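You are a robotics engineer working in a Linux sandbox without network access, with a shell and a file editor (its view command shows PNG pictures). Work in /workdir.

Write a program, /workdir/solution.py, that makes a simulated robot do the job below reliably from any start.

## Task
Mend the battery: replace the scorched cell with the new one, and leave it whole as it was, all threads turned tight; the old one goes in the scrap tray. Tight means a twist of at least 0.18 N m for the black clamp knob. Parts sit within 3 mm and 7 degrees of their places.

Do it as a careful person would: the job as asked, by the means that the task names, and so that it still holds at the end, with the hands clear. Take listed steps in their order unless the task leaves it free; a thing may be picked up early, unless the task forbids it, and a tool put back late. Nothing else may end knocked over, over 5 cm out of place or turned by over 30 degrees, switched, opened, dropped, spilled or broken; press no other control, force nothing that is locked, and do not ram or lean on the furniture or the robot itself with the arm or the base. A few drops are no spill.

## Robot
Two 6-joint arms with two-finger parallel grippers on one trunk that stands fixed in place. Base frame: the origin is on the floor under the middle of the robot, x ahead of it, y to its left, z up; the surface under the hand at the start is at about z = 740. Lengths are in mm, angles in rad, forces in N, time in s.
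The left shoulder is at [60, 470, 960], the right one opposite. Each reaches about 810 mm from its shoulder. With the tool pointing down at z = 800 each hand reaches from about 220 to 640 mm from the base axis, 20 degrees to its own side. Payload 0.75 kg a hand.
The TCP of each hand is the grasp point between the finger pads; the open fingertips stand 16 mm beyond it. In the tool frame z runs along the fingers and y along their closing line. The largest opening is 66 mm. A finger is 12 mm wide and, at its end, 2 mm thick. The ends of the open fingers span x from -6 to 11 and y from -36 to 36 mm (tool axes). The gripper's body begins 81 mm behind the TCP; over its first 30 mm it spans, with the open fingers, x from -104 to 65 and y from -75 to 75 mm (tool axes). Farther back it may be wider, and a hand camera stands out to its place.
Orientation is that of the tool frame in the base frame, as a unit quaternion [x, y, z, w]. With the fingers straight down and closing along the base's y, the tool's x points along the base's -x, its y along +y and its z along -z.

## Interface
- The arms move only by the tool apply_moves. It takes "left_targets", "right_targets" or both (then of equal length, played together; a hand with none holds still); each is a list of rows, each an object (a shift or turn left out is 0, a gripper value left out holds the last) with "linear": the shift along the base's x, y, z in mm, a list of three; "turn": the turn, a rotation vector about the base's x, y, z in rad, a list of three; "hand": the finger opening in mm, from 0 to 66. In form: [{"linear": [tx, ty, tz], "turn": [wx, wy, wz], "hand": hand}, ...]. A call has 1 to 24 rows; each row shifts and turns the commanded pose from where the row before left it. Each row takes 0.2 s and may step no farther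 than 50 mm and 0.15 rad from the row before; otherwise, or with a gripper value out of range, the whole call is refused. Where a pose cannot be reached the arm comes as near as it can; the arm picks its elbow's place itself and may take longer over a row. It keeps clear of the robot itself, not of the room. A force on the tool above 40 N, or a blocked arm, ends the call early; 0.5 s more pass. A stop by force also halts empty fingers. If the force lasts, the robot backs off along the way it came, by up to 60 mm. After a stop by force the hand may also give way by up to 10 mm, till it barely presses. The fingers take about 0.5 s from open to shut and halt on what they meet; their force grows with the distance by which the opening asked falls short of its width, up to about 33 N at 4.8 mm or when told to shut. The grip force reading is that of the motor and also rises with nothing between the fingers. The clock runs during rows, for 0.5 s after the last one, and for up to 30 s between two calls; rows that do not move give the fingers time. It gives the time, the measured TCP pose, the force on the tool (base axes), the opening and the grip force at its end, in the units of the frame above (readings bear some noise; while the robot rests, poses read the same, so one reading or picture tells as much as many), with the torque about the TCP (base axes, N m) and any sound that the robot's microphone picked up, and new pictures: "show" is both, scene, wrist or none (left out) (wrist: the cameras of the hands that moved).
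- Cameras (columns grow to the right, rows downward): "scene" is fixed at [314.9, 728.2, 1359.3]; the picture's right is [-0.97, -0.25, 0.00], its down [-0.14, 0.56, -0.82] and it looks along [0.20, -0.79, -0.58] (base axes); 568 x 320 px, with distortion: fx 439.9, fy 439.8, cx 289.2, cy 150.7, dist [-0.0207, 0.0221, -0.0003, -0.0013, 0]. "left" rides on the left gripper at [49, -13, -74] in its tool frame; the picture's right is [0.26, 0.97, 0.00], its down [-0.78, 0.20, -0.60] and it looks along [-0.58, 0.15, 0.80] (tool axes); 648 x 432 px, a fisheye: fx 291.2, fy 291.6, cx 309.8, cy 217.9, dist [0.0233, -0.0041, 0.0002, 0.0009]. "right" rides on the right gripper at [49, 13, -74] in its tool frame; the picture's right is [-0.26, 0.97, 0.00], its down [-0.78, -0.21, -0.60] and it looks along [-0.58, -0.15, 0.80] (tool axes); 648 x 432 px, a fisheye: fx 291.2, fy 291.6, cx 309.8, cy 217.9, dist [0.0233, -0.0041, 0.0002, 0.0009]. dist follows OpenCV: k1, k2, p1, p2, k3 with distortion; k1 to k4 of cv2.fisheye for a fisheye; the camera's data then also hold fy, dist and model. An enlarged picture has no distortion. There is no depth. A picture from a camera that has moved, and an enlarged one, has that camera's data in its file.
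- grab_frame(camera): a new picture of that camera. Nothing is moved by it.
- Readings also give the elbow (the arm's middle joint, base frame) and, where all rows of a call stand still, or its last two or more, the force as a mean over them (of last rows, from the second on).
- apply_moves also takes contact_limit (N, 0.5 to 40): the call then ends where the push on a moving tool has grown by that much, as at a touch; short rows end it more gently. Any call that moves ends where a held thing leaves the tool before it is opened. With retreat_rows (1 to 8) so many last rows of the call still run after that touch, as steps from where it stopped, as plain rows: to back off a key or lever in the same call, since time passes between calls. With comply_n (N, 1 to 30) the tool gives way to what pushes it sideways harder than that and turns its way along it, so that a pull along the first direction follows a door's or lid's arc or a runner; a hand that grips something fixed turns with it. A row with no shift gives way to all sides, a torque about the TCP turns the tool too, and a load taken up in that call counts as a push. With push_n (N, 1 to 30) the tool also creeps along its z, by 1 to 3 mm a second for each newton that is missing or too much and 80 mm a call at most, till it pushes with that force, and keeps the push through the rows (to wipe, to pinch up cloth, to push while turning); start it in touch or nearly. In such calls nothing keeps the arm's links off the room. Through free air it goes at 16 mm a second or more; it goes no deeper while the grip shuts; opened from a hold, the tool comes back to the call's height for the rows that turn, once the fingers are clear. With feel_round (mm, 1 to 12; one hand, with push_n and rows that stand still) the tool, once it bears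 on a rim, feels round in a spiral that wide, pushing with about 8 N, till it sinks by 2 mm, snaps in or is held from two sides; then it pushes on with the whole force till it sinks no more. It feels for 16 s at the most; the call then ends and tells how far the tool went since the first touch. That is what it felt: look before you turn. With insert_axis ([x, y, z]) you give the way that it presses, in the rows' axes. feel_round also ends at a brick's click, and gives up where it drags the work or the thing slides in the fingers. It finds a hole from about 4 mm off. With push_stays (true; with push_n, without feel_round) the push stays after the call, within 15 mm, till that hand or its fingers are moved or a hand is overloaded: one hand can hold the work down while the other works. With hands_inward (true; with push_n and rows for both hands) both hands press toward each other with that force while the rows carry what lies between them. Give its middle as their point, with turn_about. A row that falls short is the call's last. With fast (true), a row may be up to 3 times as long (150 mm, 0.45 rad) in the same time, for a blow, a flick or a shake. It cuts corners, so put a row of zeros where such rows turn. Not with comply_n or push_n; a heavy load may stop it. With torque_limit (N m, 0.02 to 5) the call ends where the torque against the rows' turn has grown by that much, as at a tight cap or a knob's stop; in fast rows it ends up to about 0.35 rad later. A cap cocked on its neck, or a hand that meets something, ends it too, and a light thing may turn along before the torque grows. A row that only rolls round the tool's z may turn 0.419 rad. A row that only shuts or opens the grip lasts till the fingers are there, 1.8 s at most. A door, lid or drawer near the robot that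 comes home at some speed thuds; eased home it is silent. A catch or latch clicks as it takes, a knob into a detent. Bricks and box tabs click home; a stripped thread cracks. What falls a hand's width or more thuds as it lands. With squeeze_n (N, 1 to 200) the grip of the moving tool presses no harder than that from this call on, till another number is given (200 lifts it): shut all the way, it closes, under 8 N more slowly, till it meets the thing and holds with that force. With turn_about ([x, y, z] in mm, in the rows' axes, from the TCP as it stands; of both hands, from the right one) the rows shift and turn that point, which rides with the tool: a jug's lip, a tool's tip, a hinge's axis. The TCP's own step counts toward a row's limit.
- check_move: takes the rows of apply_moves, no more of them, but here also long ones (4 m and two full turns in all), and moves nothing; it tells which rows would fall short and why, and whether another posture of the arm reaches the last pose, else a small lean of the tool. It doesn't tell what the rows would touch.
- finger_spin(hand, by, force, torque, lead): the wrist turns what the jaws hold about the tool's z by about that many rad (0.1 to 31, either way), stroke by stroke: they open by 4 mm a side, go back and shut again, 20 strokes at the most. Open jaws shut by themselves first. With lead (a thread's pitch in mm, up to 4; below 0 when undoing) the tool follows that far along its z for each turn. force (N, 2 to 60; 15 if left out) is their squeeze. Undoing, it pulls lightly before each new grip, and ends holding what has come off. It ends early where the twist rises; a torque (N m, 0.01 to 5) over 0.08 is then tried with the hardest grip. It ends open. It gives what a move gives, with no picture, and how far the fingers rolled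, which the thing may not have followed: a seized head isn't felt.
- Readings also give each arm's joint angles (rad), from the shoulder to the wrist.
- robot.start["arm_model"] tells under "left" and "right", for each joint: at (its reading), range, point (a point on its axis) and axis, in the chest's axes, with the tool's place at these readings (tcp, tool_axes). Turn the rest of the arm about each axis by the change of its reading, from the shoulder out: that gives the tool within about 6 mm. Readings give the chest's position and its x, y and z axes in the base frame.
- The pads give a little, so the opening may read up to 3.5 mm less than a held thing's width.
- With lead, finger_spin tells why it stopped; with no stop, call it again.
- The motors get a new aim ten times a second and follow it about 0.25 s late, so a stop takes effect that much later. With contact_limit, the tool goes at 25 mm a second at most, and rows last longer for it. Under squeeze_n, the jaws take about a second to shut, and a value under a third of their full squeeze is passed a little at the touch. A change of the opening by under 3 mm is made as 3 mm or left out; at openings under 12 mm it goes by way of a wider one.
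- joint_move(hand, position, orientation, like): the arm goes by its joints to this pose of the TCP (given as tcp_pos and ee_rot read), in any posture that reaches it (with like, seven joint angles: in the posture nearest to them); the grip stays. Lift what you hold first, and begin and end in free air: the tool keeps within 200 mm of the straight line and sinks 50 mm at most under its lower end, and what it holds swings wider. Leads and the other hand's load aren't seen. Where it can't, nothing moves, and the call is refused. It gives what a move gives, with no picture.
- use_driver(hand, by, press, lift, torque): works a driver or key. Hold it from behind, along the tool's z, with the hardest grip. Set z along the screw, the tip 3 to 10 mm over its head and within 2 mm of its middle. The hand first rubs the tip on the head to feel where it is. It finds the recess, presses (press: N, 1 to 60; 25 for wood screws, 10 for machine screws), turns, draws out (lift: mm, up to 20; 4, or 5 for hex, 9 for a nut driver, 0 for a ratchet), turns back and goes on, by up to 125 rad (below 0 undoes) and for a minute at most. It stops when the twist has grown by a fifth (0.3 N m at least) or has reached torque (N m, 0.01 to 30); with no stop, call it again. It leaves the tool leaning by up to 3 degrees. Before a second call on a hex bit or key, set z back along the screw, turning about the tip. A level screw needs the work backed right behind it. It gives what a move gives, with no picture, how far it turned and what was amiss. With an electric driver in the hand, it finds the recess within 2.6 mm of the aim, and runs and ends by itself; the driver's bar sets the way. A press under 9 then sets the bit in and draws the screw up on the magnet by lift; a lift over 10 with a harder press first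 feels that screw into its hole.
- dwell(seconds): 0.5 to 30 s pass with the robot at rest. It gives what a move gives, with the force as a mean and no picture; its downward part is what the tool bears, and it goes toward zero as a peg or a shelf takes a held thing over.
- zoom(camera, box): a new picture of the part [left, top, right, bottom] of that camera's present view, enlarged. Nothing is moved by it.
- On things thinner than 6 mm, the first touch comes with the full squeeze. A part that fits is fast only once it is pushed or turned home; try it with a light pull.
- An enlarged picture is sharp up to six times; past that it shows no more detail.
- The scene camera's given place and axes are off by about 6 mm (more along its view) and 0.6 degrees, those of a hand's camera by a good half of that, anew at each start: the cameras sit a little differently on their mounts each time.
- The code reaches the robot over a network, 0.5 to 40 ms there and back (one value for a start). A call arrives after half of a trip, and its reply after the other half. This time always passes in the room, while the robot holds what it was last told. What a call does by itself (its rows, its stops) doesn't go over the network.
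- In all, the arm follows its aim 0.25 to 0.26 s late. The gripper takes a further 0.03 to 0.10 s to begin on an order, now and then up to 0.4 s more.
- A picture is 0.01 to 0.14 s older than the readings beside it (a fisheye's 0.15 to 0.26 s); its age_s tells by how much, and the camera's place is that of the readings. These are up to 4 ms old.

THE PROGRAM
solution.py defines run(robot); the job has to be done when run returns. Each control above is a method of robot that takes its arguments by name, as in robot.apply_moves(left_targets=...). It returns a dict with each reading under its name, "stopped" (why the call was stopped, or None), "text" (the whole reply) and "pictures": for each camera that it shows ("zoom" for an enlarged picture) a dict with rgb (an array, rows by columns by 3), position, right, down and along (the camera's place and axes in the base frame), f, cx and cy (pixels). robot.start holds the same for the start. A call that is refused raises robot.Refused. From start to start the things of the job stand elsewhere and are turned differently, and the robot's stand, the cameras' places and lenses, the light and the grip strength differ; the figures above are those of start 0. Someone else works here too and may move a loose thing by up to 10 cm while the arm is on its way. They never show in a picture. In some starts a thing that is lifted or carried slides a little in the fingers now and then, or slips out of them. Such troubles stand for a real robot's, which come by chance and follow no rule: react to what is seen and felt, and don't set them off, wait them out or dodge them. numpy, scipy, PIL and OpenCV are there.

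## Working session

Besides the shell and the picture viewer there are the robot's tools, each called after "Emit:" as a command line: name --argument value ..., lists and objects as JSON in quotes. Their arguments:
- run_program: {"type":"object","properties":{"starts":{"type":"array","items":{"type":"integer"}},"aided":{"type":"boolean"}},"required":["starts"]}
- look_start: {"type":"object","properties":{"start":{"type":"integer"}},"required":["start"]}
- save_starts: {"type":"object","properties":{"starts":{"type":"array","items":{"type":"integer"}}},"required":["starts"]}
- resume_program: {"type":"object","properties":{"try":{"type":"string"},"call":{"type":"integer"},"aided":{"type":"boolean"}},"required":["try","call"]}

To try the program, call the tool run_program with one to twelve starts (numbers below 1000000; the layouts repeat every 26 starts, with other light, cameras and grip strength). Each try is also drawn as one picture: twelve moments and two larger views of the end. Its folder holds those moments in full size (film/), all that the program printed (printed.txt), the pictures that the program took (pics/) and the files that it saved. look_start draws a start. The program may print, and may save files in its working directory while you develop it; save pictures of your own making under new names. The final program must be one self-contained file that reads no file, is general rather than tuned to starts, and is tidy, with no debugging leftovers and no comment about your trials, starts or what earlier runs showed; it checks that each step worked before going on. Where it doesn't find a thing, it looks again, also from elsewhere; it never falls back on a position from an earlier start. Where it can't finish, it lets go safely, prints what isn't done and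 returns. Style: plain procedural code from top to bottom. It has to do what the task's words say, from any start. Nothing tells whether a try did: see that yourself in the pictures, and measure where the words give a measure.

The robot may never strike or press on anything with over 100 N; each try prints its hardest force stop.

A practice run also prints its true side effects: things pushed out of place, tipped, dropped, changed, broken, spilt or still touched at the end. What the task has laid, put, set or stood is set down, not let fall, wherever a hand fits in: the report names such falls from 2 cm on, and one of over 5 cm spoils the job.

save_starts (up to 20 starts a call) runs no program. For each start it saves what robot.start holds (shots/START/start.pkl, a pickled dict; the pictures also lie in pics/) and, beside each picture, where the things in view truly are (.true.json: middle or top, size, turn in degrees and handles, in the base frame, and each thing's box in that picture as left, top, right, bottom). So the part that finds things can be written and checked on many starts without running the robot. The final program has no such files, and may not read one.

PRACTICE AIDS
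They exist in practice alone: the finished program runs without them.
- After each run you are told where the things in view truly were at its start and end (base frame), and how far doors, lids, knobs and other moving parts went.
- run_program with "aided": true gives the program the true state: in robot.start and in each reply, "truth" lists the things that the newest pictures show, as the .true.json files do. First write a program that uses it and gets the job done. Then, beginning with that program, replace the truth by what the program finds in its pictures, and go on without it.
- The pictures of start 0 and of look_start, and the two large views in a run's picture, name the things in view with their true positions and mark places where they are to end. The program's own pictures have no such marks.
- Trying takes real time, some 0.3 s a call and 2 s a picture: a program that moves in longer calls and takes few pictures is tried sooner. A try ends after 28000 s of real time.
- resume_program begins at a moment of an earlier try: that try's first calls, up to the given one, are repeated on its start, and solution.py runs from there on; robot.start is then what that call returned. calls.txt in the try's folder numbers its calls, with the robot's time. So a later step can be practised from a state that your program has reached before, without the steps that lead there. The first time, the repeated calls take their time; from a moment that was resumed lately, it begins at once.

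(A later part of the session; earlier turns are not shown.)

Emit:
run_program --starts '[72,73,74,75,76,77,78,79,80,81,82,83]' --aided true

```text
start 72: the program ran to its end; ended at 609 s after 392 calls; force stops 0; side effects: none; picture: runs/031_start72/film.png
truly, at the start (base frame, mm): green cell middle [484.0, 119.0, 782.0], turned -90.0 degrees; green cell middle [484.0, 91.0, 782.0], turned -90.0 degrees; green cell middle [456.0, 119.0, 782.0], turned -90.0 degrees; new cell middle [414.0, 4.0, 772.0], turned -174.0 degrees; blue contact lid middle [470.0, 105.0, 817.0], turned -90.0 degrees; black clamp knob middle [470.0, 105.0, 832.0], turned -90.0 degrees; scorched cell middle [456.0, 91.0, 782.0], turned -90.0 degrees; scrap top [347.0, 117.0, 744.0], turned 69.0 degrees; blue blade fuse middle [468.0, 426.0, 758.0], turned -90.0 degrees; scrap tray middle [347.0, 117.0, 754.0], turned 69.0 degrees; green terminal plug middle [520.0, 426.0, 757.0], turned -90.0 degrees; battery case middle [470.0, 105.0, 790.0], turned -90.0 degrees; red blade fuse middle [468.0, 478.0, 758.0], turned -90.0 degrees; cell stand middle [490.0, 245.0, 750.0], turned -90.0 degrees; green terminal plug middle [520.0, 478.0, 757.0], turned 90.0 degrees; orange terminal plug middle [576.0, 426.0, 757.0], turned -90.0 degrees
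truly, at the end (base frame, mm): green cell middle [484.0, 119.0, 782.0], turned -90.0 degrees; green cell middle [483.0, 91.0, 782.0], turned -92.0 degrees; green cell middle [456.0, 119.0, 782.0], turned -89.0 degrees; new cell middle [456.0, 91.0, 782.0], turned -79.0 degrees; blue contact lid middle [469.0, 105.0, 817.0], turned -90.0 degrees; black clamp knob middle [470.0, 105.0, 832.0], turned -4.0 degrees; scorched cell middle [346.0, 151.0, 776.0], turned 180.0 degrees; scrap top [347.0, 116.0, 744.0], turned 69.0 degrees; blue blade fuse middle [468.0, 426.0, 758.0], turned -90.0 degrees; ball bearing middle [485.0, -355.0, 745.0], turned -90.0 degrees; ball bearing middle [485.0, -285.0, 745.0], turned -90.0 degrees; cell stand middle [490.0, 245.0, 750.0], turned -90.0 degrees; red blade fuse middle [468.0, 478.0, 758.0], turned -90.0 degrees; scrap tray middle [347.0, 116.0, 754.0], turned 69.0 degrees; green terminal plug middle [520.0, 426.0, 757.0], turned -90.0 degrees; yellow blade fuse middle [468.0, 530.0, 758.0], turned -90.0 degrees

start 73: the program ran to its end; ended at 580 s after 370 calls; force stops 0; side effects: none; picture: runs/031_start73/film.png
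truly, at the start (base frame, mm): green cell middle [534.0, 141.0, 782.0], turned -90.0 degrees; green cell middle [506.0, 169.0, 782.0], turned -90.0 degrees; new cell middle [606.0, 151.0, 772.0], turned 74.0 degrees; blue contact lid middle [520.0, 155.0, 817.0], turned -90.0 degrees; black clamp knob middle [520.0, 155.0, 832.0], turned -90.0 degrees; scorched cell middle [506.0, 141.0, 782.0], turned -90.0 degrees; scrap top [474.0, -7.0, 744.0], turned -94.0 degrees; scrap tray middle [474.0, -7.0, 754.0], turned -94.0 degrees; blue blade fuse middle [518.0, 476.0, 758.0], turned -90.0 degrees; cell stand middle [540.0, 295.0, 750.0], turned -90.0 degrees; green terminal plug middle [570.0, 476.0, 757.0], turned -90.0 degrees; battery case middle [520.0, 155.0, 790.0], turned -90.0 degrees; brass contact ring middle [570.0, -170.0, 744.0], turned -90.0 degrees; green terminal plug middle [570.0, 528.0, 757.0], turned 90.0 degrees; slotted pad middle [570.0, 528.0, 747.0], turned -90.0 degrees; ball bearing middle [535.0, -235.0, 745.0], turned -90.0 degrees
truly, at the end (base frame, mm): green cell middle [534.0, 169.0, 782.0], turned -91.0 degrees; green cell middle [534.0, 141.0, 782.0], turned -88.0 degrees; green cell middle [506.0, 169.0, 782.0], turned -91.0 degrees; new cell middle [506.0, 141.0, 782.0], turned -110.0 degrees; blue contact lid middle [520.0, 155.0, 817.0], turned 0.0 degrees; black clamp knob middle [520.0, 155.0, 832.0], turned 39.0 degrees; scorched cell middle [461.0, 25.0, 776.0], turned 180.0 degrees; scrap top [474.0, -7.0, 744.0], turned -94.0 degrees; cell stand middle [540.0, 295.0, 750.0], turned -90.0 degrees; ball bearing middle [535.0, -305.0, 745.0], turned -90.0 degrees; blue blade fuse middle [518.0, 476.0, 758.0], turned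 -90.0 degrees; ball bearing middle [535.0, -235.0, 745.0], turned -90.0 degrees; battery case middle [520.0, 155.0, 790.0], turned -91.0 degrees; green terminal plug middle [570.0, 476.0, 757.0], turned -90.0 degrees; slip ring rotor middle [615.0, -420.0, 804.0], turned -90.0 degrees; brass contact ring middle [605.0, -305.0, 744.0], turned -90.0 degrees

start 74: the program ran to its end; ended at 260 s after 172 calls; force stops 0; side effects: none; picture: runs/031_start74/film.png
truly, at the start (base frame, mm): green cell middle [484.0, 41.0, 782.0], turned -90.0 degrees; green cell middle [456.0, 69.0, 782.0], turned -90.0 degrees; new cell middle [403.0, 191.0, 772.0], turned -157.0 degrees; blue contact lid middle [470.0, 55.0, 817.0], turned -90.0 degrees; black clamp knob middle [470.0, 55.0, 832.0], turned -90.0 degrees; scorched cell middle [456.0, 41.0, 782.0], turned -90.0 degrees; scrap top [442.0, -115.0, 744.0], turned -85.0 degrees; scrap tray middle [442.0, -115.0, 754.0], turned -85.0 degrees; battery case middle [470.0, 55.0, 790.0], turned -90.0 degrees; cell stand middle [490.0, 195.0, 750.0], turned -90.0 degrees; brass contact ring middle [520.0, -270.0, 744.0], turned -90.0 degrees; ball bearing middle [485.0, -335.0, 745.0], turned -90.0 degrees; blue blade fuse middle [468.0, 376.0, 758.0], turned -90.0 degrees; blue spacer middle [595.0, -270.0, 744.0], turned -90.0 degrees; brass contact ring middle [555.0, -335.0, 744.0], turned -90.0 degrees; ball bearing middle [485.0, -405.0, 745.0], turned -90.0 degrees
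truly, at the end (base frame, mm): green cell middle [484.0, 69.0, 782.0], turned -91.0 degrees; green cell middle [484.0, 41.0, 782.0], turned -91.0 degrees; green cell middle [456.0, 69.0, 782.0], turned -90.0 degrees; new cell middle [403.0, 191.0, 772.0], turned -157.0 degrees; blue contact lid middle [470.0, 55.0, 817.0], turned -91.0 degrees; black clamp knob middle [470.0, 55.0, 838.0], turned -47.0 degrees; scorched cell middle [457.0, 41.0, 782.0], turned -90.0 degrees; scrap top [442.0, -115.0, 744.0], turned -85.0 degrees; blue blade fuse middle [468.0, 376.0, 758.0], turned -90.0 degrees; red blade fuse middle [468.0, 428.0, 758.0], turned -90.0 degrees; ball bearing middle [485.0, -335.0, 745.0], turned -90.0 degrees; yellow blade fuse middle [468.0, 480.0, 758.0], turned -90.0 degrees; green terminal plug middle [520.0, 376.0, 757.0], turned -90.0 degrees; ball bearing middle [485.0, -405.0, 745.0], turned -90.0 degrees; green terminal plug middle [520.0, 428.0, 757.0], turned 90.0 degrees; cell stand middle [490.0, 195.0, 750.0], turned -90.0 degrees

start 75: the program ran to its end; ended at 636 s after 394 calls; force stops 0; side effects: none; picture: runs/031_start75/film.png
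truly, at the start (base frame, mm): green cell middle [534.0, 169.0, 782.0], turned -90.0 degrees; green cell middle [534.0, 141.0, 782.0], turned -90.0 degrees; green cell middle [506.0, 169.0, 782.0], turned -90.0 degrees; new cell middle [440.0, 400.0, 772.0], turned -148.0 degrees; blue contact lid middle [520.0, 155.0, 817.0], turned -90.0 degrees; black clamp knob middle [520.0, 155.0, 832.0], turned -90.0 degrees; scorched cell middle [506.0, 141.0, 782.0], turned -90.0 degrees; scrap top [520.0, 6.0, 744.0], turned -88.0 degrees; scrap tray middle [520.0, 6.0, 754.0], turned -88.0 degrees; brass contact ring middle [570.0, -170.0, 744.0], turned -90.0 degrees; ball bearing middle [535.0, -235.0, 745.0], turned -90.0 degrees; battery case middle [520.0, 155.0, 790.0], turned -90.0 degrees; cell stand middle [540.0, 295.0, 750.0], turned -90.0 degrees; blue blade fuse middle [518.0, 476.0, 758.0], turned -90.0 degrees; green terminal plug middle [570.0, 476.0, 757.0], turned -90.0 degrees; red blade fuse middle [518.0, 528.0, 758.0], turned -90.0 degrees
truly, at the end (base frame, mm): green cell middle [534.0, 169.0, 782.0], turned -92.0 degrees; green cell middle [534.0, 141.0, 782.0], turned -91.0 degrees; green cell middle [506.0, 169.0, 782.0], turned -91.0 degrees; new cell middle [506.0, 141.0, 782.0], turned -103.0 degrees; blue contact lid middle [521.0, 155.0, 817.0], turned -1.0 degrees; black clamp knob middle [520.0, 155.0, 832.0], turned 47.0 degrees; scorched cell middle [506.0, 35.0, 776.0], turned -180.0 degrees; scrap top [521.0, 5.0, 744.0], turned -88.0 degrees; ball bearing middle [535.0, -305.0, 745.0], turned -90.0 degrees; cell stand middle [540.0, 295.0, 750.0], turned -90.0 degrees; blue blade fuse middle [518.0, 476.0, 758.0], turned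 -90.0 degrees; ball bearing middle [535.0, -235.0, 745.0], turned -90.0 degrees; battery case middle [520.0, 155.0, 790.0], turned -91.0 degrees; red blade fuse middle [518.0, 528.0, 758.0], turned -90.0 degrees; slip ring rotor middle [615.0, -420.0, 804.0], turned -90.0 degrees; green terminal plug middle [570.0, 476.0, 757.0], turned -90.0 degrees

start 76: the program ran to its end; ended at 780 s after 510 calls; force stops 0; side effects: none; picture: runs/031_start76/film.png
truly, at the start (base frame, mm): green cell middle [534.0, 169.0, 782.0], turned -90.0 degrees; green cell middle [506.0, 169.0, 782.0], turned -90.0 degrees; new cell middle [577.0, 240.0, 772.0], turned 154.0 degrees; blue contact lid middle [520.0, 155.0, 817.0], turned -90.0 degrees; black clamp knob middle [520.0, 155.0, 832.0], turned -90.0 degrees; scorched cell middle [506.0, 141.0, 782.0], turned -90.0 degrees; scrap top [540.0, 3.0, 744.0], turned -74.0 degrees; scrap tray middle [540.0, 3.0, 754.0], turned -74.0 degrees; brass contact ring middle [570.0, -170.0, 744.0], turned -90.0 degrees; ball bearing middle [535.0, -235.0, 745.0], turned -90.0 degrees; battery case middle [520.0, 155.0, 790.0], turned -90.0 degrees; ball bearing middle [535.0, -305.0, 745.0], turned -90.0 degrees; brass contact ring middle [605.0, -235.0, 744.0], turned -90.0 degrees; blue spacer middle [645.0, -170.0, 744.0], turned -90.0 degrees; cell stand middle [540.0, 295.0, 750.0], turned -90.0 degrees; brass contact ring middle [605.0, -305.0, 744.0], turned -90.0 degrees
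truly, at the end (base frame, mm): green cell middle [534.0, 169.0, 782.0], turned -89.0 degrees; green cell middle [534.0, 141.0, 782.0], turned -89.0 degrees; green cell middle [506.0, 169.0, 782.0], turned -90.0 degrees; new cell middle [506.0, 141.0, 782.0], turned -137.0 degrees; blue contact lid middle [520.0, 156.0, 817.0], turned -179.0 degrees; black clamp knob middle [520.0, 155.0, 832.0], turned 44.0 degrees; scorched cell middle [518.0, 26.0, 776.0], turned 169.0 degrees; scrap top [540.0, 3.0, 744.0], turned -74.0 degrees; cell stand middle [540.0, 295.0, 750.0], turned -90.0 degrees; ball bearing middle [535.0, -305.0, 745.0], turned -90.0 degrees; ball bearing middle [535.0, -235.0, 745.0], turned -90.0 degrees; battery case middle [520.0, 155.0, 790.0], turned -90.0 degrees; green terminal plug middle [570.0, 476.0, 757.0], turned -90.0 degrees; slip ring rotor middle [615.0, -420.0, 804.0], turned -90.0 degrees; brass contact ring middle [605.0, -305.0, 744.0], turned -90.0 degrees; brass contact ring middle [570.0, -170.0, 744.0], turned -90.0 degrees

start 77: the program ran to its end; ended at 687 s after 445 calls; force stops 0; side effects: none; picture: runs/031_start77/film.png
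truly, at the start (base frame, mm): green cell middle [534.0, 169.0, 782.0], turned -90.0 degrees; green cell middle [506.0, 169.0, 782.0], turned -90.0 degrees; new cell middle [632.0, 98.0, 772.0], turned 22.0 degrees; blue contact lid middle [520.0, 155.0, 817.0], turned -90.0 degrees; black clamp knob middle [520.0, 155.0, 832.0], turned -90.0 degrees; scorched cell middle [506.0, 141.0, 782.0], turned -90.0 degrees; scrap top [400.0, 144.0, 744.0], turned -121.0 degrees; scrap tray middle [400.0, 144.0, 754.0], turned -121.0 degrees; brass contact ring middle [570.0, -170.0, 744.0], turned -90.0 degrees; ball bearing middle [535.0, -235.0, 745.0], turned -90.0 degrees; battery case middle [520.0, 155.0, 790.0], turned -90.0 degrees; ball bearing middle [535.0, -305.0, 745.0], turned -90.0 degrees; cell stand middle [540.0, 295.0, 750.0], turned -90.0 degrees; brass contact ring middle [605.0, -235.0, 744.0], turned -90.0 degrees; blue blade fuse middle [518.0, 476.0, 758.0], turned -90.0 degrees; blue spacer middle [645.0, -170.0, 744.0], turned -90.0 degrees
truly, at the end (base frame, mm): green cell middle [534.0, 169.0, 782.0], turned -89.0 degrees; green cell middle [534.0, 141.0, 782.0], turned -95.0 degrees; green cell middle [506.0, 169.0, 782.0], turned -90.0 degrees; new cell middle [506.0, 141.0, 782.0], turned 53.0 degrees; blue contact lid middle [520.0, 155.0, 817.0], turned 1.0 degrees; black clamp knob middle [520.0, 155.0, 832.0], turned 60.0 degrees; scorched cell middle [405.0, 180.0, 776.0], turned 170.0 degrees; scrap top [399.0, 144.0, 744.0], turned -121.0 degrees; scrap tray middle [399.0, 144.0, 754.0], turned -121.0 degrees; cell stand middle [540.0, 295.0, 750.0], turned -90.0 degrees; ball bearing middle [535.0, -305.0, 745.0], turned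 -90.0 degrees; blue blade fuse middle [518.0, 476.0, 758.0], turned -90.0 degrees; ball bearing middle [535.0, -235.0, 745.0], turned -90.0 degrees; battery case middle [520.0, 155.0, 790.0], turned -91.0 degrees; red blade fuse middle [518.0, 528.0, 758.0], turned -90.0 degrees; green terminal plug middle [570.0, 476.0, 757.0], turned -90.0 degrees

start 78: the program ran to its end; ended at 948 s after 617 calls; force stops 0; side effects: none; picture: runs/031_start78/film.png
truly, at the start (base frame, mm): green cell middle [534.0, 141.0, 782.0], turned -90.0 degrees; green cell middle [506.0, 169.0, 782.0], turned -90.0 degrees; new cell middle [604.0, 181.0, 772.0], turned 6.0 degrees; blue contact lid middle [520.0, 155.0, 817.0], turned -90.0 degrees; black clamp knob middle [520.0, 155.0, 832.0], turned -90.0 degrees; scorched cell middle [506.0, 141.0, 782.0], turned -90.0 degrees; scrap top [464.0, -9.0, 744.0], turned -70.0 degrees; cell stand middle [540.0, 295.0, 750.0], turned -90.0 degrees; blue blade fuse middle [518.0, 476.0, 758.0], turned -90.0 degrees; battery case middle [520.0, 155.0, 790.0], turned -90.0 degrees; green terminal plug middle [570.0, 476.0, 757.0], turned -90.0 degrees; red blade fuse middle [518.0, 528.0, 758.0], turned -90.0 degrees; scrap tray middle [464.0, -9.0, 754.0], turned -70.0 degrees; green terminal plug middle [570.0, 528.0, 757.0], turned 90.0 degrees; slotted pad middle [570.0, 528.0, 747.0], turned -90.0 degrees; yellow blade fuse middle [518.0, 580.0, 758.0], turned -90.0 degrees
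truly, at the end (base frame, mm): green cell middle [534.0, 169.0, 782.0], turned -90.0 degrees; green cell middle [533.0, 141.0, 782.0], turned -85.0 degrees; green cell middle [506.0, 169.0, 782.0], turned -88.0 degrees; new cell middle [506.0, 141.0, 782.0], turned 165.0 degrees; blue contact lid middle [520.0, 155.0, 817.0], turned -179.0 degrees; black clamp knob middle [520.0, 155.0, 832.0], turned -176.0 degrees; scorched cell middle [437.0, 14.0, 776.0], turned -180.0 degrees; scrap top [464.0, -9.0, 744.0], turned -70.0 degrees; cell stand middle [540.0, 295.0, 750.0], turned -90.0 degrees; ball bearing middle [535.0, -305.0, 745.0], turned -90.0 degrees; blue blade fuse middle [518.0, 476.0, 758.0], turned -90.0 degrees; ball bearing middle [535.0, -235.0, 745.0], turned -90.0 degrees; battery case middle [520.0, 155.0, 790.0], turned -90.0 degrees; green terminal plug middle [570.0, 476.0, 757.0], turned -90.0 degrees; slip ring rotor middle [615.0, -420.0, 804.0], turned -90.0 degrees; brass contact ring middle [605.0, -305.0, 744.0], turned -90.0 degrees

start 79: the program ran to its end; ended at 851 s after 595 calls; force stops 0; side effects: none; picture: runs/031_start79/film.png
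truly, at the start (base frame, mm): green cell middle [484.0, 69.0, 782.0], turned -90.0 degrees; green cell middle [456.0, 69.0, 782.0], turned -90.0 degrees; new cell middle [426.0, 220.0, 772.0], turned -28.0 degrees; blue contact lid middle [470.0, 55.0, 817.0], turned -90.0 degrees; black clamp knob middle [470.0, 55.0, 832.0], turned -90.0 degrees; scorched cell middle [456.0, 41.0, 782.0], turned -90.0 degrees; scrap top [396.0, -99.0, 744.0], turned -107.0 degrees; scrap tray middle [396.0, -99.0, 754.0], turned -107.0 degrees; cell stand middle [490.0, 195.0, 750.0], turned -90.0 degrees; battery case middle [470.0, 55.0, 790.0], turned -90.0 degrees; blue blade fuse middle [468.0, 376.0, 758.0], turned -90.0 degrees; green terminal plug middle [520.0, 376.0, 757.0], turned -90.0 degrees; red blade fuse middle [468.0, 428.0, 758.0], turned -90.0 degrees; leaflet middle [661.0, 73.0, 873.0], turned -97.0 degrees; brass contact ring middle [520.0, -270.0, 744.0], turned -90.0 degrees
truly, at the end (base frame, mm): green cell middle [484.0, 69.0, 782.0], turned -86.0 degrees; green cell middle [484.0, 41.0, 782.0], turned -91.0 degrees; green cell middle [456.0, 69.0, 782.0], turned -90.0 degrees; new cell middle [426.0, 220.0, 772.0], turned -28.0 degrees; blue contact lid middle [323.0, 24.0, 747.0], turned -148.0 degrees; black clamp knob middle [353.0, 123.0, 748.0], turned 37.0 degrees; scorched cell middle [393.0, -67.0, 776.0], turned 173.0 degrees; scrap top [396.0, -99.0, 744.0], turned -107.0 degrees; blue blade fuse middle [468.0, 376.0, 758.0], turned -90.0 degrees; ball bearing middle [485.0, -335.0, 745.0], turned -90.0 degrees; ball bearing middle [485.0, -405.0, 745.0], turned -90.0 degrees; green terminal plug middle [520.0, 376.0, 757.0], turned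 -90.0 degrees; brass contact ring middle [520.0, -270.0, 744.0], turned -90.0 degrees; cell stand middle [490.0, 195.0, 750.0], turned -90.0 degrees; slotted pad middle [520.0, 428.0, 747.0], turned -90.0 degrees; scrap tray middle [396.0, -99.0, 754.0], turned -107.0 degrees

start 80: the program ran to its end; ended at 538 s after 345 calls; force stops 0; side effects: none; picture: runs/031_start80/film.png
truly, at the start (base frame, mm): green cell middle [484.0, 119.0, 782.0], turned -90.0 degrees; green cell middle [456.0, 119.0, 782.0], turned -90.0 degrees; new cell middle [380.0, 131.0, 772.0], turned 32.0 degrees; blue contact lid middle [470.0, 105.0, 817.0], turned -90.0 degrees; black clamp knob middle [470.0, 105.0, 832.0], turned -90.0 degrees; scorched cell middle [456.0, 91.0, 782.0], turned -90.0 degrees; scrap top [352.0, -44.0, 744.0], turned 67.0 degrees; scrap tray middle [352.0, -44.0, 754.0], turned 67.0 degrees; battery case middle [470.0, 105.0, 790.0], turned -90.0 degrees; brass contact ring middle [520.0, -220.0, 744.0], turned -90.0 degrees; ball bearing middle [485.0, -285.0, 745.0], turned -90.0 degrees; blue spacer middle [595.0, -220.0, 744.0], turned -90.0 degrees; brass contact ring middle [555.0, -285.0, 744.0], turned -90.0 degrees; cell stand middle [490.0, 245.0, 750.0], turned -90.0 degrees; red spacer middle [625.0, -285.0, 744.0], turned -90.0 degrees; brass contact ring middle [555.0, -355.0, 744.0], turned -90.0 degrees
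truly, at the end (base frame, mm): green cell middle [484.0, 119.0, 782.0], turned -89.0 degrees; green cell middle [483.0, 91.0, 782.0], turned -92.0 degrees; green cell middle [456.0, 119.0, 782.0], turned -88.0 degrees; new cell middle [456.0, 91.0, 782.0], turned 123.0 degrees; blue contact lid middle [470.0, 105.0, 817.0], turned -90.0 degrees; black clamp knob middle [470.0, 105.0, 832.0], turned 21.0 degrees; scorched cell middle [349.0, -8.0, 776.0], turned 165.0 degrees; scrap top [352.0, -44.0, 744.0], turned 67.0 degrees; ball bearing middle [485.0, -355.0, 745.0], turned -90.0 degrees; ball bearing middle [485.0, -285.0, 745.0], turned -90.0 degrees; cell stand middle [490.0, 245.0, 750.0], turned -90.0 degrees; green terminal plug middle [520.0, 426.0, 757.0], turned -90.0 degrees; brass contact ring middle [520.0, -220.0, 744.0], turned -90.0 degrees; brass contact ring middle [555.0, -355.0, 744.0], turned -90.0 degrees; brass contact ring middle [555.0, -285.0, 744.0], turned -90.0 degrees; battery case middle [470.0, 105.0, 790.0], turned -90.0 degrees

start 81: the program ran to its end; ended at 1033 s after 655 calls; force stops 0; side effects: none; picture: runs/031_start81/film.png
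truly, at the start (base frame, mm): green cell middle [484.0, 119.0, 782.0], turned -90.0 degrees; green cell middle [456.0, 119.0, 782.0], turned -90.0 degrees; new cell middle [311.0, 48.0, 772.0], turned -125.0 degrees; blue contact lid middle [470.0, 105.0, 817.0], turned -90.0 degrees; black clamp knob middle [470.0, 105.0, 832.0], turned -90.0 degrees; scorched cell middle [456.0, 91.0, 782.0], turned -90.0 degrees; scrap top [448.0, -64.0, 744.0], turned -96.0 degrees; scrap tray middle [448.0, -64.0, 754.0], turned -96.0 degrees; battery case middle [470.0, 105.0, 790.0], turned -90.0 degrees; brass contact ring middle [520.0, -220.0, 744.0], turned -90.0 degrees; ball bearing middle [485.0, -285.0, 745.0], turned -90.0 degrees; blue spacer middle [595.0, -220.0, 744.0], turned -90.0 degrees; ball bearing middle [485.0, -355.0, 745.0], turned -90.0 degrees; cell stand middle [490.0, 245.0, 750.0], turned -90.0 degrees; red spacer middle [625.0, -285.0, 744.0], turned -90.0 degrees; leaflet middle [734.0, 89.0, 873.0], turned -90.0 degrees
truly, at the end (base frame, mm): green cell middle [484.0, 119.0, 782.0], turned -91.0 degrees; green cell middle [484.0, 91.0, 782.0], turned -90.0 degrees; green cell middle [456.0, 119.0, 782.0], turned -92.0 degrees; new cell middle [456.0, 91.0, 782.0], turned -27.0 degrees; blue contact lid middle [469.0, 105.0, 817.0], turned -90.0 degrees; black clamp knob middle [470.0, 105.0, 832.0], turned -36.0 degrees; scorched cell middle [439.0, -32.0, 776.0], turned 180.0 degrees; scrap top [448.0, -64.0, 744.0], turned -96.0 degrees; ball bearing middle [485.0, -355.0, 745.0], turned -90.0 degrees; blue blade fuse middle [468.0, 426.0, 758.0], turned -90.0 degrees; ball bearing middle [485.0, -285.0, 745.0], turned -90.0 degrees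; cell stand middle [490.0, 245.0, 750.0], turned -90.0 degrees; red blade fuse middle [468.0, 478.0, 758.0], turned -90.0 degrees; green terminal plug middle [520.0, 426.0, 757.0], turned -90.0 degrees; brass contact ring middle [520.0, -220.0, 744.0], turned -90.0 degrees; brass contact ring middle [555.0, -355.0, 744.0], turned -90.0 degrees

start 82: the program ran to its end; ended at 825 s after 551 calls; force stops 0; side effects: none; picture: runs/031_start82/film.png
truly, at the start (base frame, mm): green cell middle [534.0, 119.0, 782.0], turned -90.0 degrees; green cell middle [534.0, 91.0, 782.0], turned -90.0 degrees; green cell middle [506.0, 119.0, 782.0], turned -90.0 degrees; new cell middle [430.0, 109.0, 772.0], turned 162.0 degrees; blue contact lid middle [520.0, 105.0, 817.0], turned -90.0 degrees; black clamp knob middle [520.0, 105.0, 832.0], turned -90.0 degrees; scorched cell middle [506.0, 91.0, 782.0], turned -90.0 degrees; scrap top [413.0, -3.0, 744.0], turned -111.0 degrees; scrap tray middle [413.0, -3.0, 754.0], turned -111.0 degrees; battery case middle [520.0, 105.0, 790.0], turned -90.0 degrees; cell stand middle [540.0, 245.0, 750.0], turned -90.0 degrees
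truly, at the end (base frame, mm): green cell middle [534.0, 119.0, 782.0], turned -91.0 degrees; green cell middle [534.0, 91.0, 782.0], turned -89.0 degrees; green cell middle [506.0, 119.0, 782.0], turned -90.0 degrees; new cell middle [506.0, 91.0, 782.0], turned -115.0 degrees; blue contact lid middle [519.0, 105.0, 817.0], turned -89.0 degrees; black clamp knob middle [520.0, 105.0, 832.0], turned 62.0 degrees; scorched cell middle [411.0, 31.0, 776.0], turned -179.0 degrees; scrap top [413.0, -3.0, 744.0], turned -111.0 degrees; ball bearing middle [535.0, -355.0, 745.0], turned -90.0 degrees; ball bearing middle [535.0, -285.0, 745.0], turned -90.0 degrees; cell stand middle [540.0, 245.0, 750.0], turned -90.0 degrees; green terminal plug middle [570.0, 426.0, 757.0], turned -90.0 degrees; brass contact ring middle [570.0, -220.0, 744.0], turned -90.0 degrees; battery case middle [520.0, 105.0, 790.0], turned -91.0 degrees; slotted pad middle [570.0, 478.0, 747.0], turned -90.0 degrees; brass contact ring middle [605.0, -355.0, 744.0], turned -90.0 degrees

start 83: the program ran to its end; ended at 414 s after 281 calls; force stops 0; side effects: pk lid is still touched; picture: runs/031_start83/film.png
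truly, at the start (base frame, mm): green cell middle [484.0, -109.0, 782.0], turned -90.0 degrees; green cell middle [456.0, -81.0, 782.0], turned -90.0 degrees; new cell middle [397.0, 61.0, 772.0], turned -177.0 degrees; blue contact lid middle [470.0, -95.0, 817.0], turned -90.0 degrees; black clamp knob middle [470.0, -95.0, 832.0], turned -90.0 degrees; scorched cell middle [456.0, -109.0, 782.0], turned -90.0 degrees; scrap top [596.0, -100.0, 744.0], turned 85.0 degrees; cell stand middle [490.0, 45.0, 750.0], turned -90.0 degrees; battery case middle [470.0, -95.0, 790.0], turned -90.0 degrees; blue blade fuse middle [468.0, 226.0, 758.0], turned -90.0 degrees; green terminal plug middle [520.0, 226.0, 757.0], turned -90.0 degrees; red blade fuse middle [468.0, 278.0, 758.0], turned -90.0 degrees; green terminal plug middle [520.0, 278.0, 757.0], turned 90.0 degrees; orange terminal plug middle [576.0, 226.0, 757.0], turned -90.0 degrees; slotted pad middle [520.0, 278.0, 747.0], turned -90.0 degrees; yellow blade fuse middle [468.0, 330.0, 758.0], turned -90.0 degrees
truly, at the end (base frame, mm): green cell middle [484.0, -81.0, 782.0], turned -90.0 degrees; green cell middle [484.0, -109.0, 782.0], turned -90.0 degrees; green cell middle [456.0, -80.0, 782.0], turned -91.0 degrees; new cell middle [397.0, 61.0, 772.0], turned -177.0 degrees; blue contact lid middle [509.0, -303.0, 831.0], turned 141.0 degrees; black clamp knob middle [331.0, -149.0, 748.0], turned 141.0 degrees; scorched cell middle [456.0, -108.0, 782.0], turned -91.0 degrees; brass contact ring middle [520.0, -420.0, 744.0], turned -90.0 degrees; blue spacer middle [595.0, -420.0, 744.0], turned -90.0 degrees; ball bearing middle [485.0, -485.0, 745.0], turned -90.0 degrees; brass contact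 ring middle [555.0, -485.0, 744.0], turned -90.0 degrees; battery case middle [470.0, -95.0, 790.0], turned -90.0 degrees; scrap tray middle [596.0, -100.0, 754.0], turned 85.0 degrees; red spacer middle [625.0, -485.0, 744.0], turned -90.0 degrees; ball bearing middle [485.0, -555.0, 745.0], turned -90.0 degrees; brass contact ring middle [555.0, -555.0, 744.0], turned -90.0 degrees
```

```bash
cd /workdir; W=110 dev/sm 031
```

```text
== 031_start72/printed.txt
!! plan {'new cell': 6, 'lid2': 1}
!! fake slip new cell 192 [-15. -14.  33.]
Mishap: the new cell has slipped out of the fingers.
!! fake slip lid2 214 [-170. -125.   -0.]
The battery is mended.
F0.36 F0.43 F0.42 F0.37 
== 031_start73/printed.txt
!! plan {'lid': 3, 'lid2': 5}
!! fake slip lid 133 [-136.  -30.  102.]
Mishap: the lid has slipped out of the fingers.
!! fake slip lid2 256 [-1.  1. 95.]
Mishap: the lid has slipped out of the fingers.
The battery is mended.
F0.43 F0.35 T0.0 T0.06 
== 031_start74/printed.txt
!! plan {'old cell': 4, 'knob': 2}
!! fake slip knob 121 [  1.  -2. 115.]
Mishap: the knob has slipped out of the fingers.
Mishap: the fingers don't hold the knob.
Mishap: the left arm was stopped: stopped in row 11 (left hand): the held thing left the tool; the commanded p
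Mishap: the left arm can't get there.
Mishap: the left arm can't get there.
Not done: taking the knob off; taking the lid off; putting the scorched cell in the scrap tray; putting the ne

== 031_start75/printed.txt
!! plan {'knob2': 2, 'new cell': 3}
!! fake slip new cell 184 [-13. -12.  41.]
Mishap: the new cell has slipped out of the fingers.
   not sighted lid 197 0.18
!! fake slip knob2 248 [-100.   54.   99.]
Mishap: the knob has slipped out of the fingers.
The battery is mended.
F0.34 F0.35 F0.34 F0.38 
== 031_start76/printed.txt
!! plan {'old cell': 2, 'lid2': 2}
!! fake slip old cell 166 [-13. -17.  38.]
Mishap: the old cell has slipped out of the fingers.
!! fake slip lid2 256 [-42. -22. 118.]
Mishap: the lid has slipped out of the fingers.
The battery is mended.
F0.4 F0.38 F0.33 T0.01 
== 031_start77/printed.txt
!! plan {'lid': 3, 'knob2': 4}
!! fake slip lid 136 [-34. 222.  88.]
Mishap: the lid has slipped out of the fingers.
Mishap: the old cell has slipped out of the fingers.
Mishap: the lid has slipped out of the fingers.
!! fake slip knob2 342 [  1.  -1. 102.]
Mishap: the knob has slipped out of the fingers.
The battery is mended.
F0.48 F0.44 F0.36 F0.37 
== 031_start78/printed.txt
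!! plan {'lid2': 3, 'knob': 4}
!! fake slip knob 121 [-130.   72.   77.]
Mishap: the knob has slipped out of the fingers.
!! fake slip lid2 355 [ -3.  -2. 120.]
Mishap: the lid has slipped out of the fingers.
   not sighted lid 362 0.39
The battery is mended.
F0.38 F0.46 F0.38 F0.37 
== 031_start79/printed.txt
!! plan {'knob': 2, 'lid': 3}
!! fake slip knob 125 [ -2.  -1. 111.]
Mishap: the knob has slipped out of the fingers.
Mishap: the left arm was stopped: stopped in row 6 (left hand): the held thing left the tool; the commanded po
!! fake slip lid 255 [ 1. -4. 94.]
Mishap: the lid has slipped out of the fingers.
   not sighted new cell 344 0.49
   not sighted new cell 350 0.47
   not sighted new cell 356 0.54
   not sighted new cell 362 0.45
   not sighted new cell 368 0.43
   not sighted new cell 374 0.45
   not sighted new cell 380 0.43
   not sighted new cell 386 0.44
Mishap: the new cell can't be got hold of.
   not sighted new cell 395 0.45
   not sighted new cell 401 0.54
   not sighted new cell 407 0.45
   not sighted new cell 413 0.58
   not sighted new cell 419 0.45
   not sighted new cell 425 0.44
   not sighted new cell 431 0.4
   not sighted new cell 437 0.57
Mishap: the new cell can't be got hold of.
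   not sighted new cell 446 0.45
   not sighted new cell 452 0.56
   not sighted new cell 458 0.5
   not sighted new cell 464 0.57
   not sighted new cell 470 0.57
   not sighted new cell 476 0.42
   not sighted new cell 482 0.56
   not sighted new cell 488 0.45
Mishap: the new cell can't be got hold of.
   not sighted new cell 497 0.43
   not sighted new cell 503 0.45
   not sighted new cell 509 0.42
   not sighted new cell 515 0.43
   not sighted new cell 521 0.57
   not sighted new cell 527 0.46
   not sighted new cell 533 0.42
   not sighted new cell 539 0.44
Mishap: the new cell can't be got hold of.
   not sighted new cell 548 0.44
   not sighted new cell 554 0.45
   not sighted new cell 560 0.57
   not sighted new cell 566 0.55
   not sighted new cell 572 0.57
   not sighted new cell 578 0.55
   not sighted new cell 584 0.46
   not sighted new cell 590 0.46
Mishap: the new cell can't be got hold of.
Not done: putting the new cell in; putting the lid on; screwing the knob tight; making sure that the scorched 

== 031_start80/printed.txt
!! plan {'knob2': 6, 'lid2': 5}
!! fake slip lid2 221 [  1.  -0. 108.]
Mishap: the lid has slipped out of the fingers.
!! fake slip knob2 246 [ 0.  1. 96.]
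The battery is mended.
F0.4 F0.5 T0.07 F0.39 
== 031_start81/printed.txt
!! plan {'new cell': 3, 'knob': 3}
!! fake slip knob 129 [-111.   72.  105.]
Mishap: the knob has slipped out of the fingers.
Mishap: the new cell is out of reach.
Mishap: the new cell is out of reach.
!! fake slip new cell 304 [-28. -28.  63.]
Mishap: the new cell has slipped out of the fingers.
   not sighted new cell 311 0.53
   not sighted new cell 394 0.76
The battery is mended.
F0.39 F0.46 F0.33 F0.42 
== 031_start82/printed.txt
!! plan {'lid2': 1, 'lid': 2}
Mishap: the left arm was stopped: stopped in row 6 (left hand): the held thing left the tool; the commanded po
Mishap: the left arm can't get there.
!! fake slip lid 234 [ -1.  -2. 105.]
Mishap: the lid has slipped out of the fingers.
!! fake slip lid2 363 [-77. 193.   7.]
The battery is mended.
F0.35 F0.42 F0.26 F0.26 F0.31 F0.42 F0.31 F0.36 
== 031_start83/printed.txt
!! plan {'lid': 3, 'new cell': 2}
!! fake slip lid 139 [-49.  23. 114.]
Mishap: the lid has slipped out of the fingers.
Mishap: the lid is out of reach.
Mishap: there is no bare place for the lid.
Mishap: there is no bare place for the lid.
Mishap: there is no bare place for the lid.
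Mishap: there is no bare place for the lid.
Mishap: there is no bare place for the lid.
Mishap: there is no bare place for the lid.
Mishap: there is no bare place for the lid.
Mishap: there is no bare place for the lid.
Not done: taking the lid off; putting the scorched cell in the scrap tray; putting the new cell in; putting th
```

```bash
cd /workdir && ls dev && wc -l dev/p*.py && cat dev/p0_head.py dev/p1_geom.py
```

```text
an12.py
an12b.py
an12c.py
an12d.py
an12e.py
an12f.py
an12g.py
an12h.py
an18.py
an18b.py
an24.py
an24b.py
an24c.py
an24d.py
base.py
dbg.py
dims.py
ds.py
ed.py
fish.py
head.py
keys.py
lay.py
ld.py
lg
mk.py
mont.py
old_p7_job.txt
p0_head.py
p1_geom.py
p2_fit.py
p3_arm.py
p4_look.py
p5_plan.py
p6_find.py
p7_take.py
p8_job.py
pl.py
plot.py
sc.py
show.py
sm
sm2
t1.py
t10.py
t11.py
t12.py
t13.py
t14.py
t15.py
t2.py
t3.py
t4.py
t5.py
t6.py
t7.py
t8.py
t9.py
vis0.py
x1.py
x10.py
x2.py
x3.py
x4.py
x5.py
x6.py
x7.py
x8.py
x9.py
   56 dev/p0_head.py
   64 dev/p1_geom.py
  180 dev/p2_fit.py
  304 dev/p3_arm.py
  120 dev/p4_look.py
  206 dev/p5_plan.py
  345 dev/p6_find.py
  173 dev/p7_take.py
  350 dev/p8_job.py
   15 dev/pl.py
   13 dev/plot.py
 1826 total
"""Mends the battery: knob off, lid off, scorched cell to the scrap tray, new cell in, lid on, knob tight.

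Lengths are in mm. Poses are 4 x 4 matrices in the base frame.
The arms' readings are corrected by fitting the parts' shapes to the pictures of the hand cameras.
"""
import time
from functools import lru_cache
from itertools import product
from operator import itemgetter

import cv2
import numpy as np
from numpy.linalg import inv, norm
from scipy.optimize import least_squares, minimize
from scipy.spatial.transform import Rotation as Rot

HANDS = ("left", "right")
TABLE = 740.0
UP = np.array([0, 0, 1.0])
# How far forward and up the robot's stand keeps the gripper off.
STAND = (195, 815)

# A shape is a list of (kind, x, y, half sizes or radius, foot, top). Rings and lines are edges without a body.
CASE_TOP, CELL_SEAT, LID_SEAT, KNOB_SEAT, ROD_TOP = 29.5, 10.0, 70.0, 84.0, 95.0
SOCKETS = [(-14, -14), (-14, 14), (14, -14), (14, 14)]
CASE = [("box", 0, 0, (38.1, 58.1), 0.3, 5.6), ("box", 0, 0, (35, 35), 5.6, 18), ("box", 0, 0, (28, 28), 18, CASE_TOP),
        ("rod", 0, 0, 3, CASE_TOP, ROD_TOP)]
CELL = [("rod", 0, 0, 9.15, 0.4, 63.3), ("ring", 0, 0, 7.05, 64.2, 64.2), ("ring", 0, 0, 3.8, 64.9, 64.9)]
LID = [("box", 0, 0, (28, 28), 0, 14)]
KNOB = [("rod", 0, 0, 14, 5.4, 14.8), ("rod", 0, 0, 7.85, 0, 4)]
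TRAY = [("box", 0, 0, (60, 45), 0, 28)]
TRAY_FLOOR = 4.0
CELLS = ["old cell", "second cell", "third cell", "fourth cell"]
# The things to handle: shape, height of the TCP over the foot when gripped, width, and opening to come with.
PARTS = {"knob": (KNOB, 22, 28, 39), "lid": (LID, 20, 56, 66), "old cell": (CELL, 54, 18, 30),
         "new cell": (CELL, 54, 18, 30), "tray": (TRAY, None, None, None),
         **{name: (CELL, None, None, None) for name in CELLS[1:]}}
# Edges that only one end of a thing has (the knob's collar, the lid's contacts, the cell's button), and the share
# of them that has to be seen.
MARKS = {"knob": ([("ring", 0, 0, 7.75, 0, 0)], 0.68), "lid": ([("ring", x, y, 4, 5, 5) for x, y in SOCKETS], 0.5),
         "new cell": (CELL[2:], 0.33)}
# The length of the knob's thread, the wrist's turn in one stroke (rad), and the twist that is tight (N m).
THREAD, STROKE, TIGHT = 6.0, 4.5, 0.18

# The middles of the squares of the table's map.
SQUARE = 5
MAP = np.stack(np.meshgrid(np.arange(120, 900, SQUARE), np.arange(-600, 700, SQUARE), [TABLE], indexing="ij"), -1)[:, :, 0]

# Half the dead band that friction gives each joint (rad).
BAND = np.array([5.5, 15, 8.2, 3, 1.5, 6]) / 1000
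# Parts of a hand camera's picture to enlarge.
CLOSE, WIDE = [165, 20, 455, 310], [95, 0, 525, 400]

STATE, ARMS, THINGS = {}, {}, {}


# ---------------------------------------------------------------- frames

def frame(R=np.eye(3), p=(0, 0, 0)):
    T = np.eye(4)
    T[:3, :3], T[:3, 3] = R, p
    return T


def shift(x, y, z):
    return frame(p=(x, y, z))


def turn(axis, degrees):
    return frame(Rot.from_euler(axis, degrees, degrees=True).as_matrix())


def carry(T, points):
    return np.asarray(points, float) @ T[:3, :3].T + T[:3, 3]


def rotvec(T):
    return Rot.from_matrix(T[:3, :3]).as_rotvec()


def nudged(T, move, spin=(0, 0, 0)):
    """T shifted, and turned about its own origin, both in the outer frame's axes."""
    return frame(Rot.from_rotvec(spin).as_matrix() @ T[:3, :3], T[:3, 3] + move)


def above(T, height):
    return nudged(T, height * UP)


def between(A, B):
    """The shift and the turn that take pose A to pose B."""
    return B[:3, 3] - A[:3, 3], rotvec(B[:3, :3] @ A[:3, :3].T)


def unit(v):
    return v / np.maximum(norm(v, axis=-1, keepdims=True), 1e-9)


def wrap(degrees, period=360):
    return (degrees + period / 2) % period - period / 2


def heading(v):
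    return np.degrees(np.arctan2(v[1], v[0]))


def ahead(degrees):
    return np.array([np.cos(np.radians(degrees)), np.sin(np.radians(degrees)), 0])


def swing(a, b):
    """The shortest turn that takes direction a to direction b."""
    cross = np.cross(a, b)
    return unit(cross) * np.arctan2(norm(cross), np.dot(a, b))


def lean(T):
    return np.degrees(np.arccos(np.clip(T[2, 2], -1, 1)))
```

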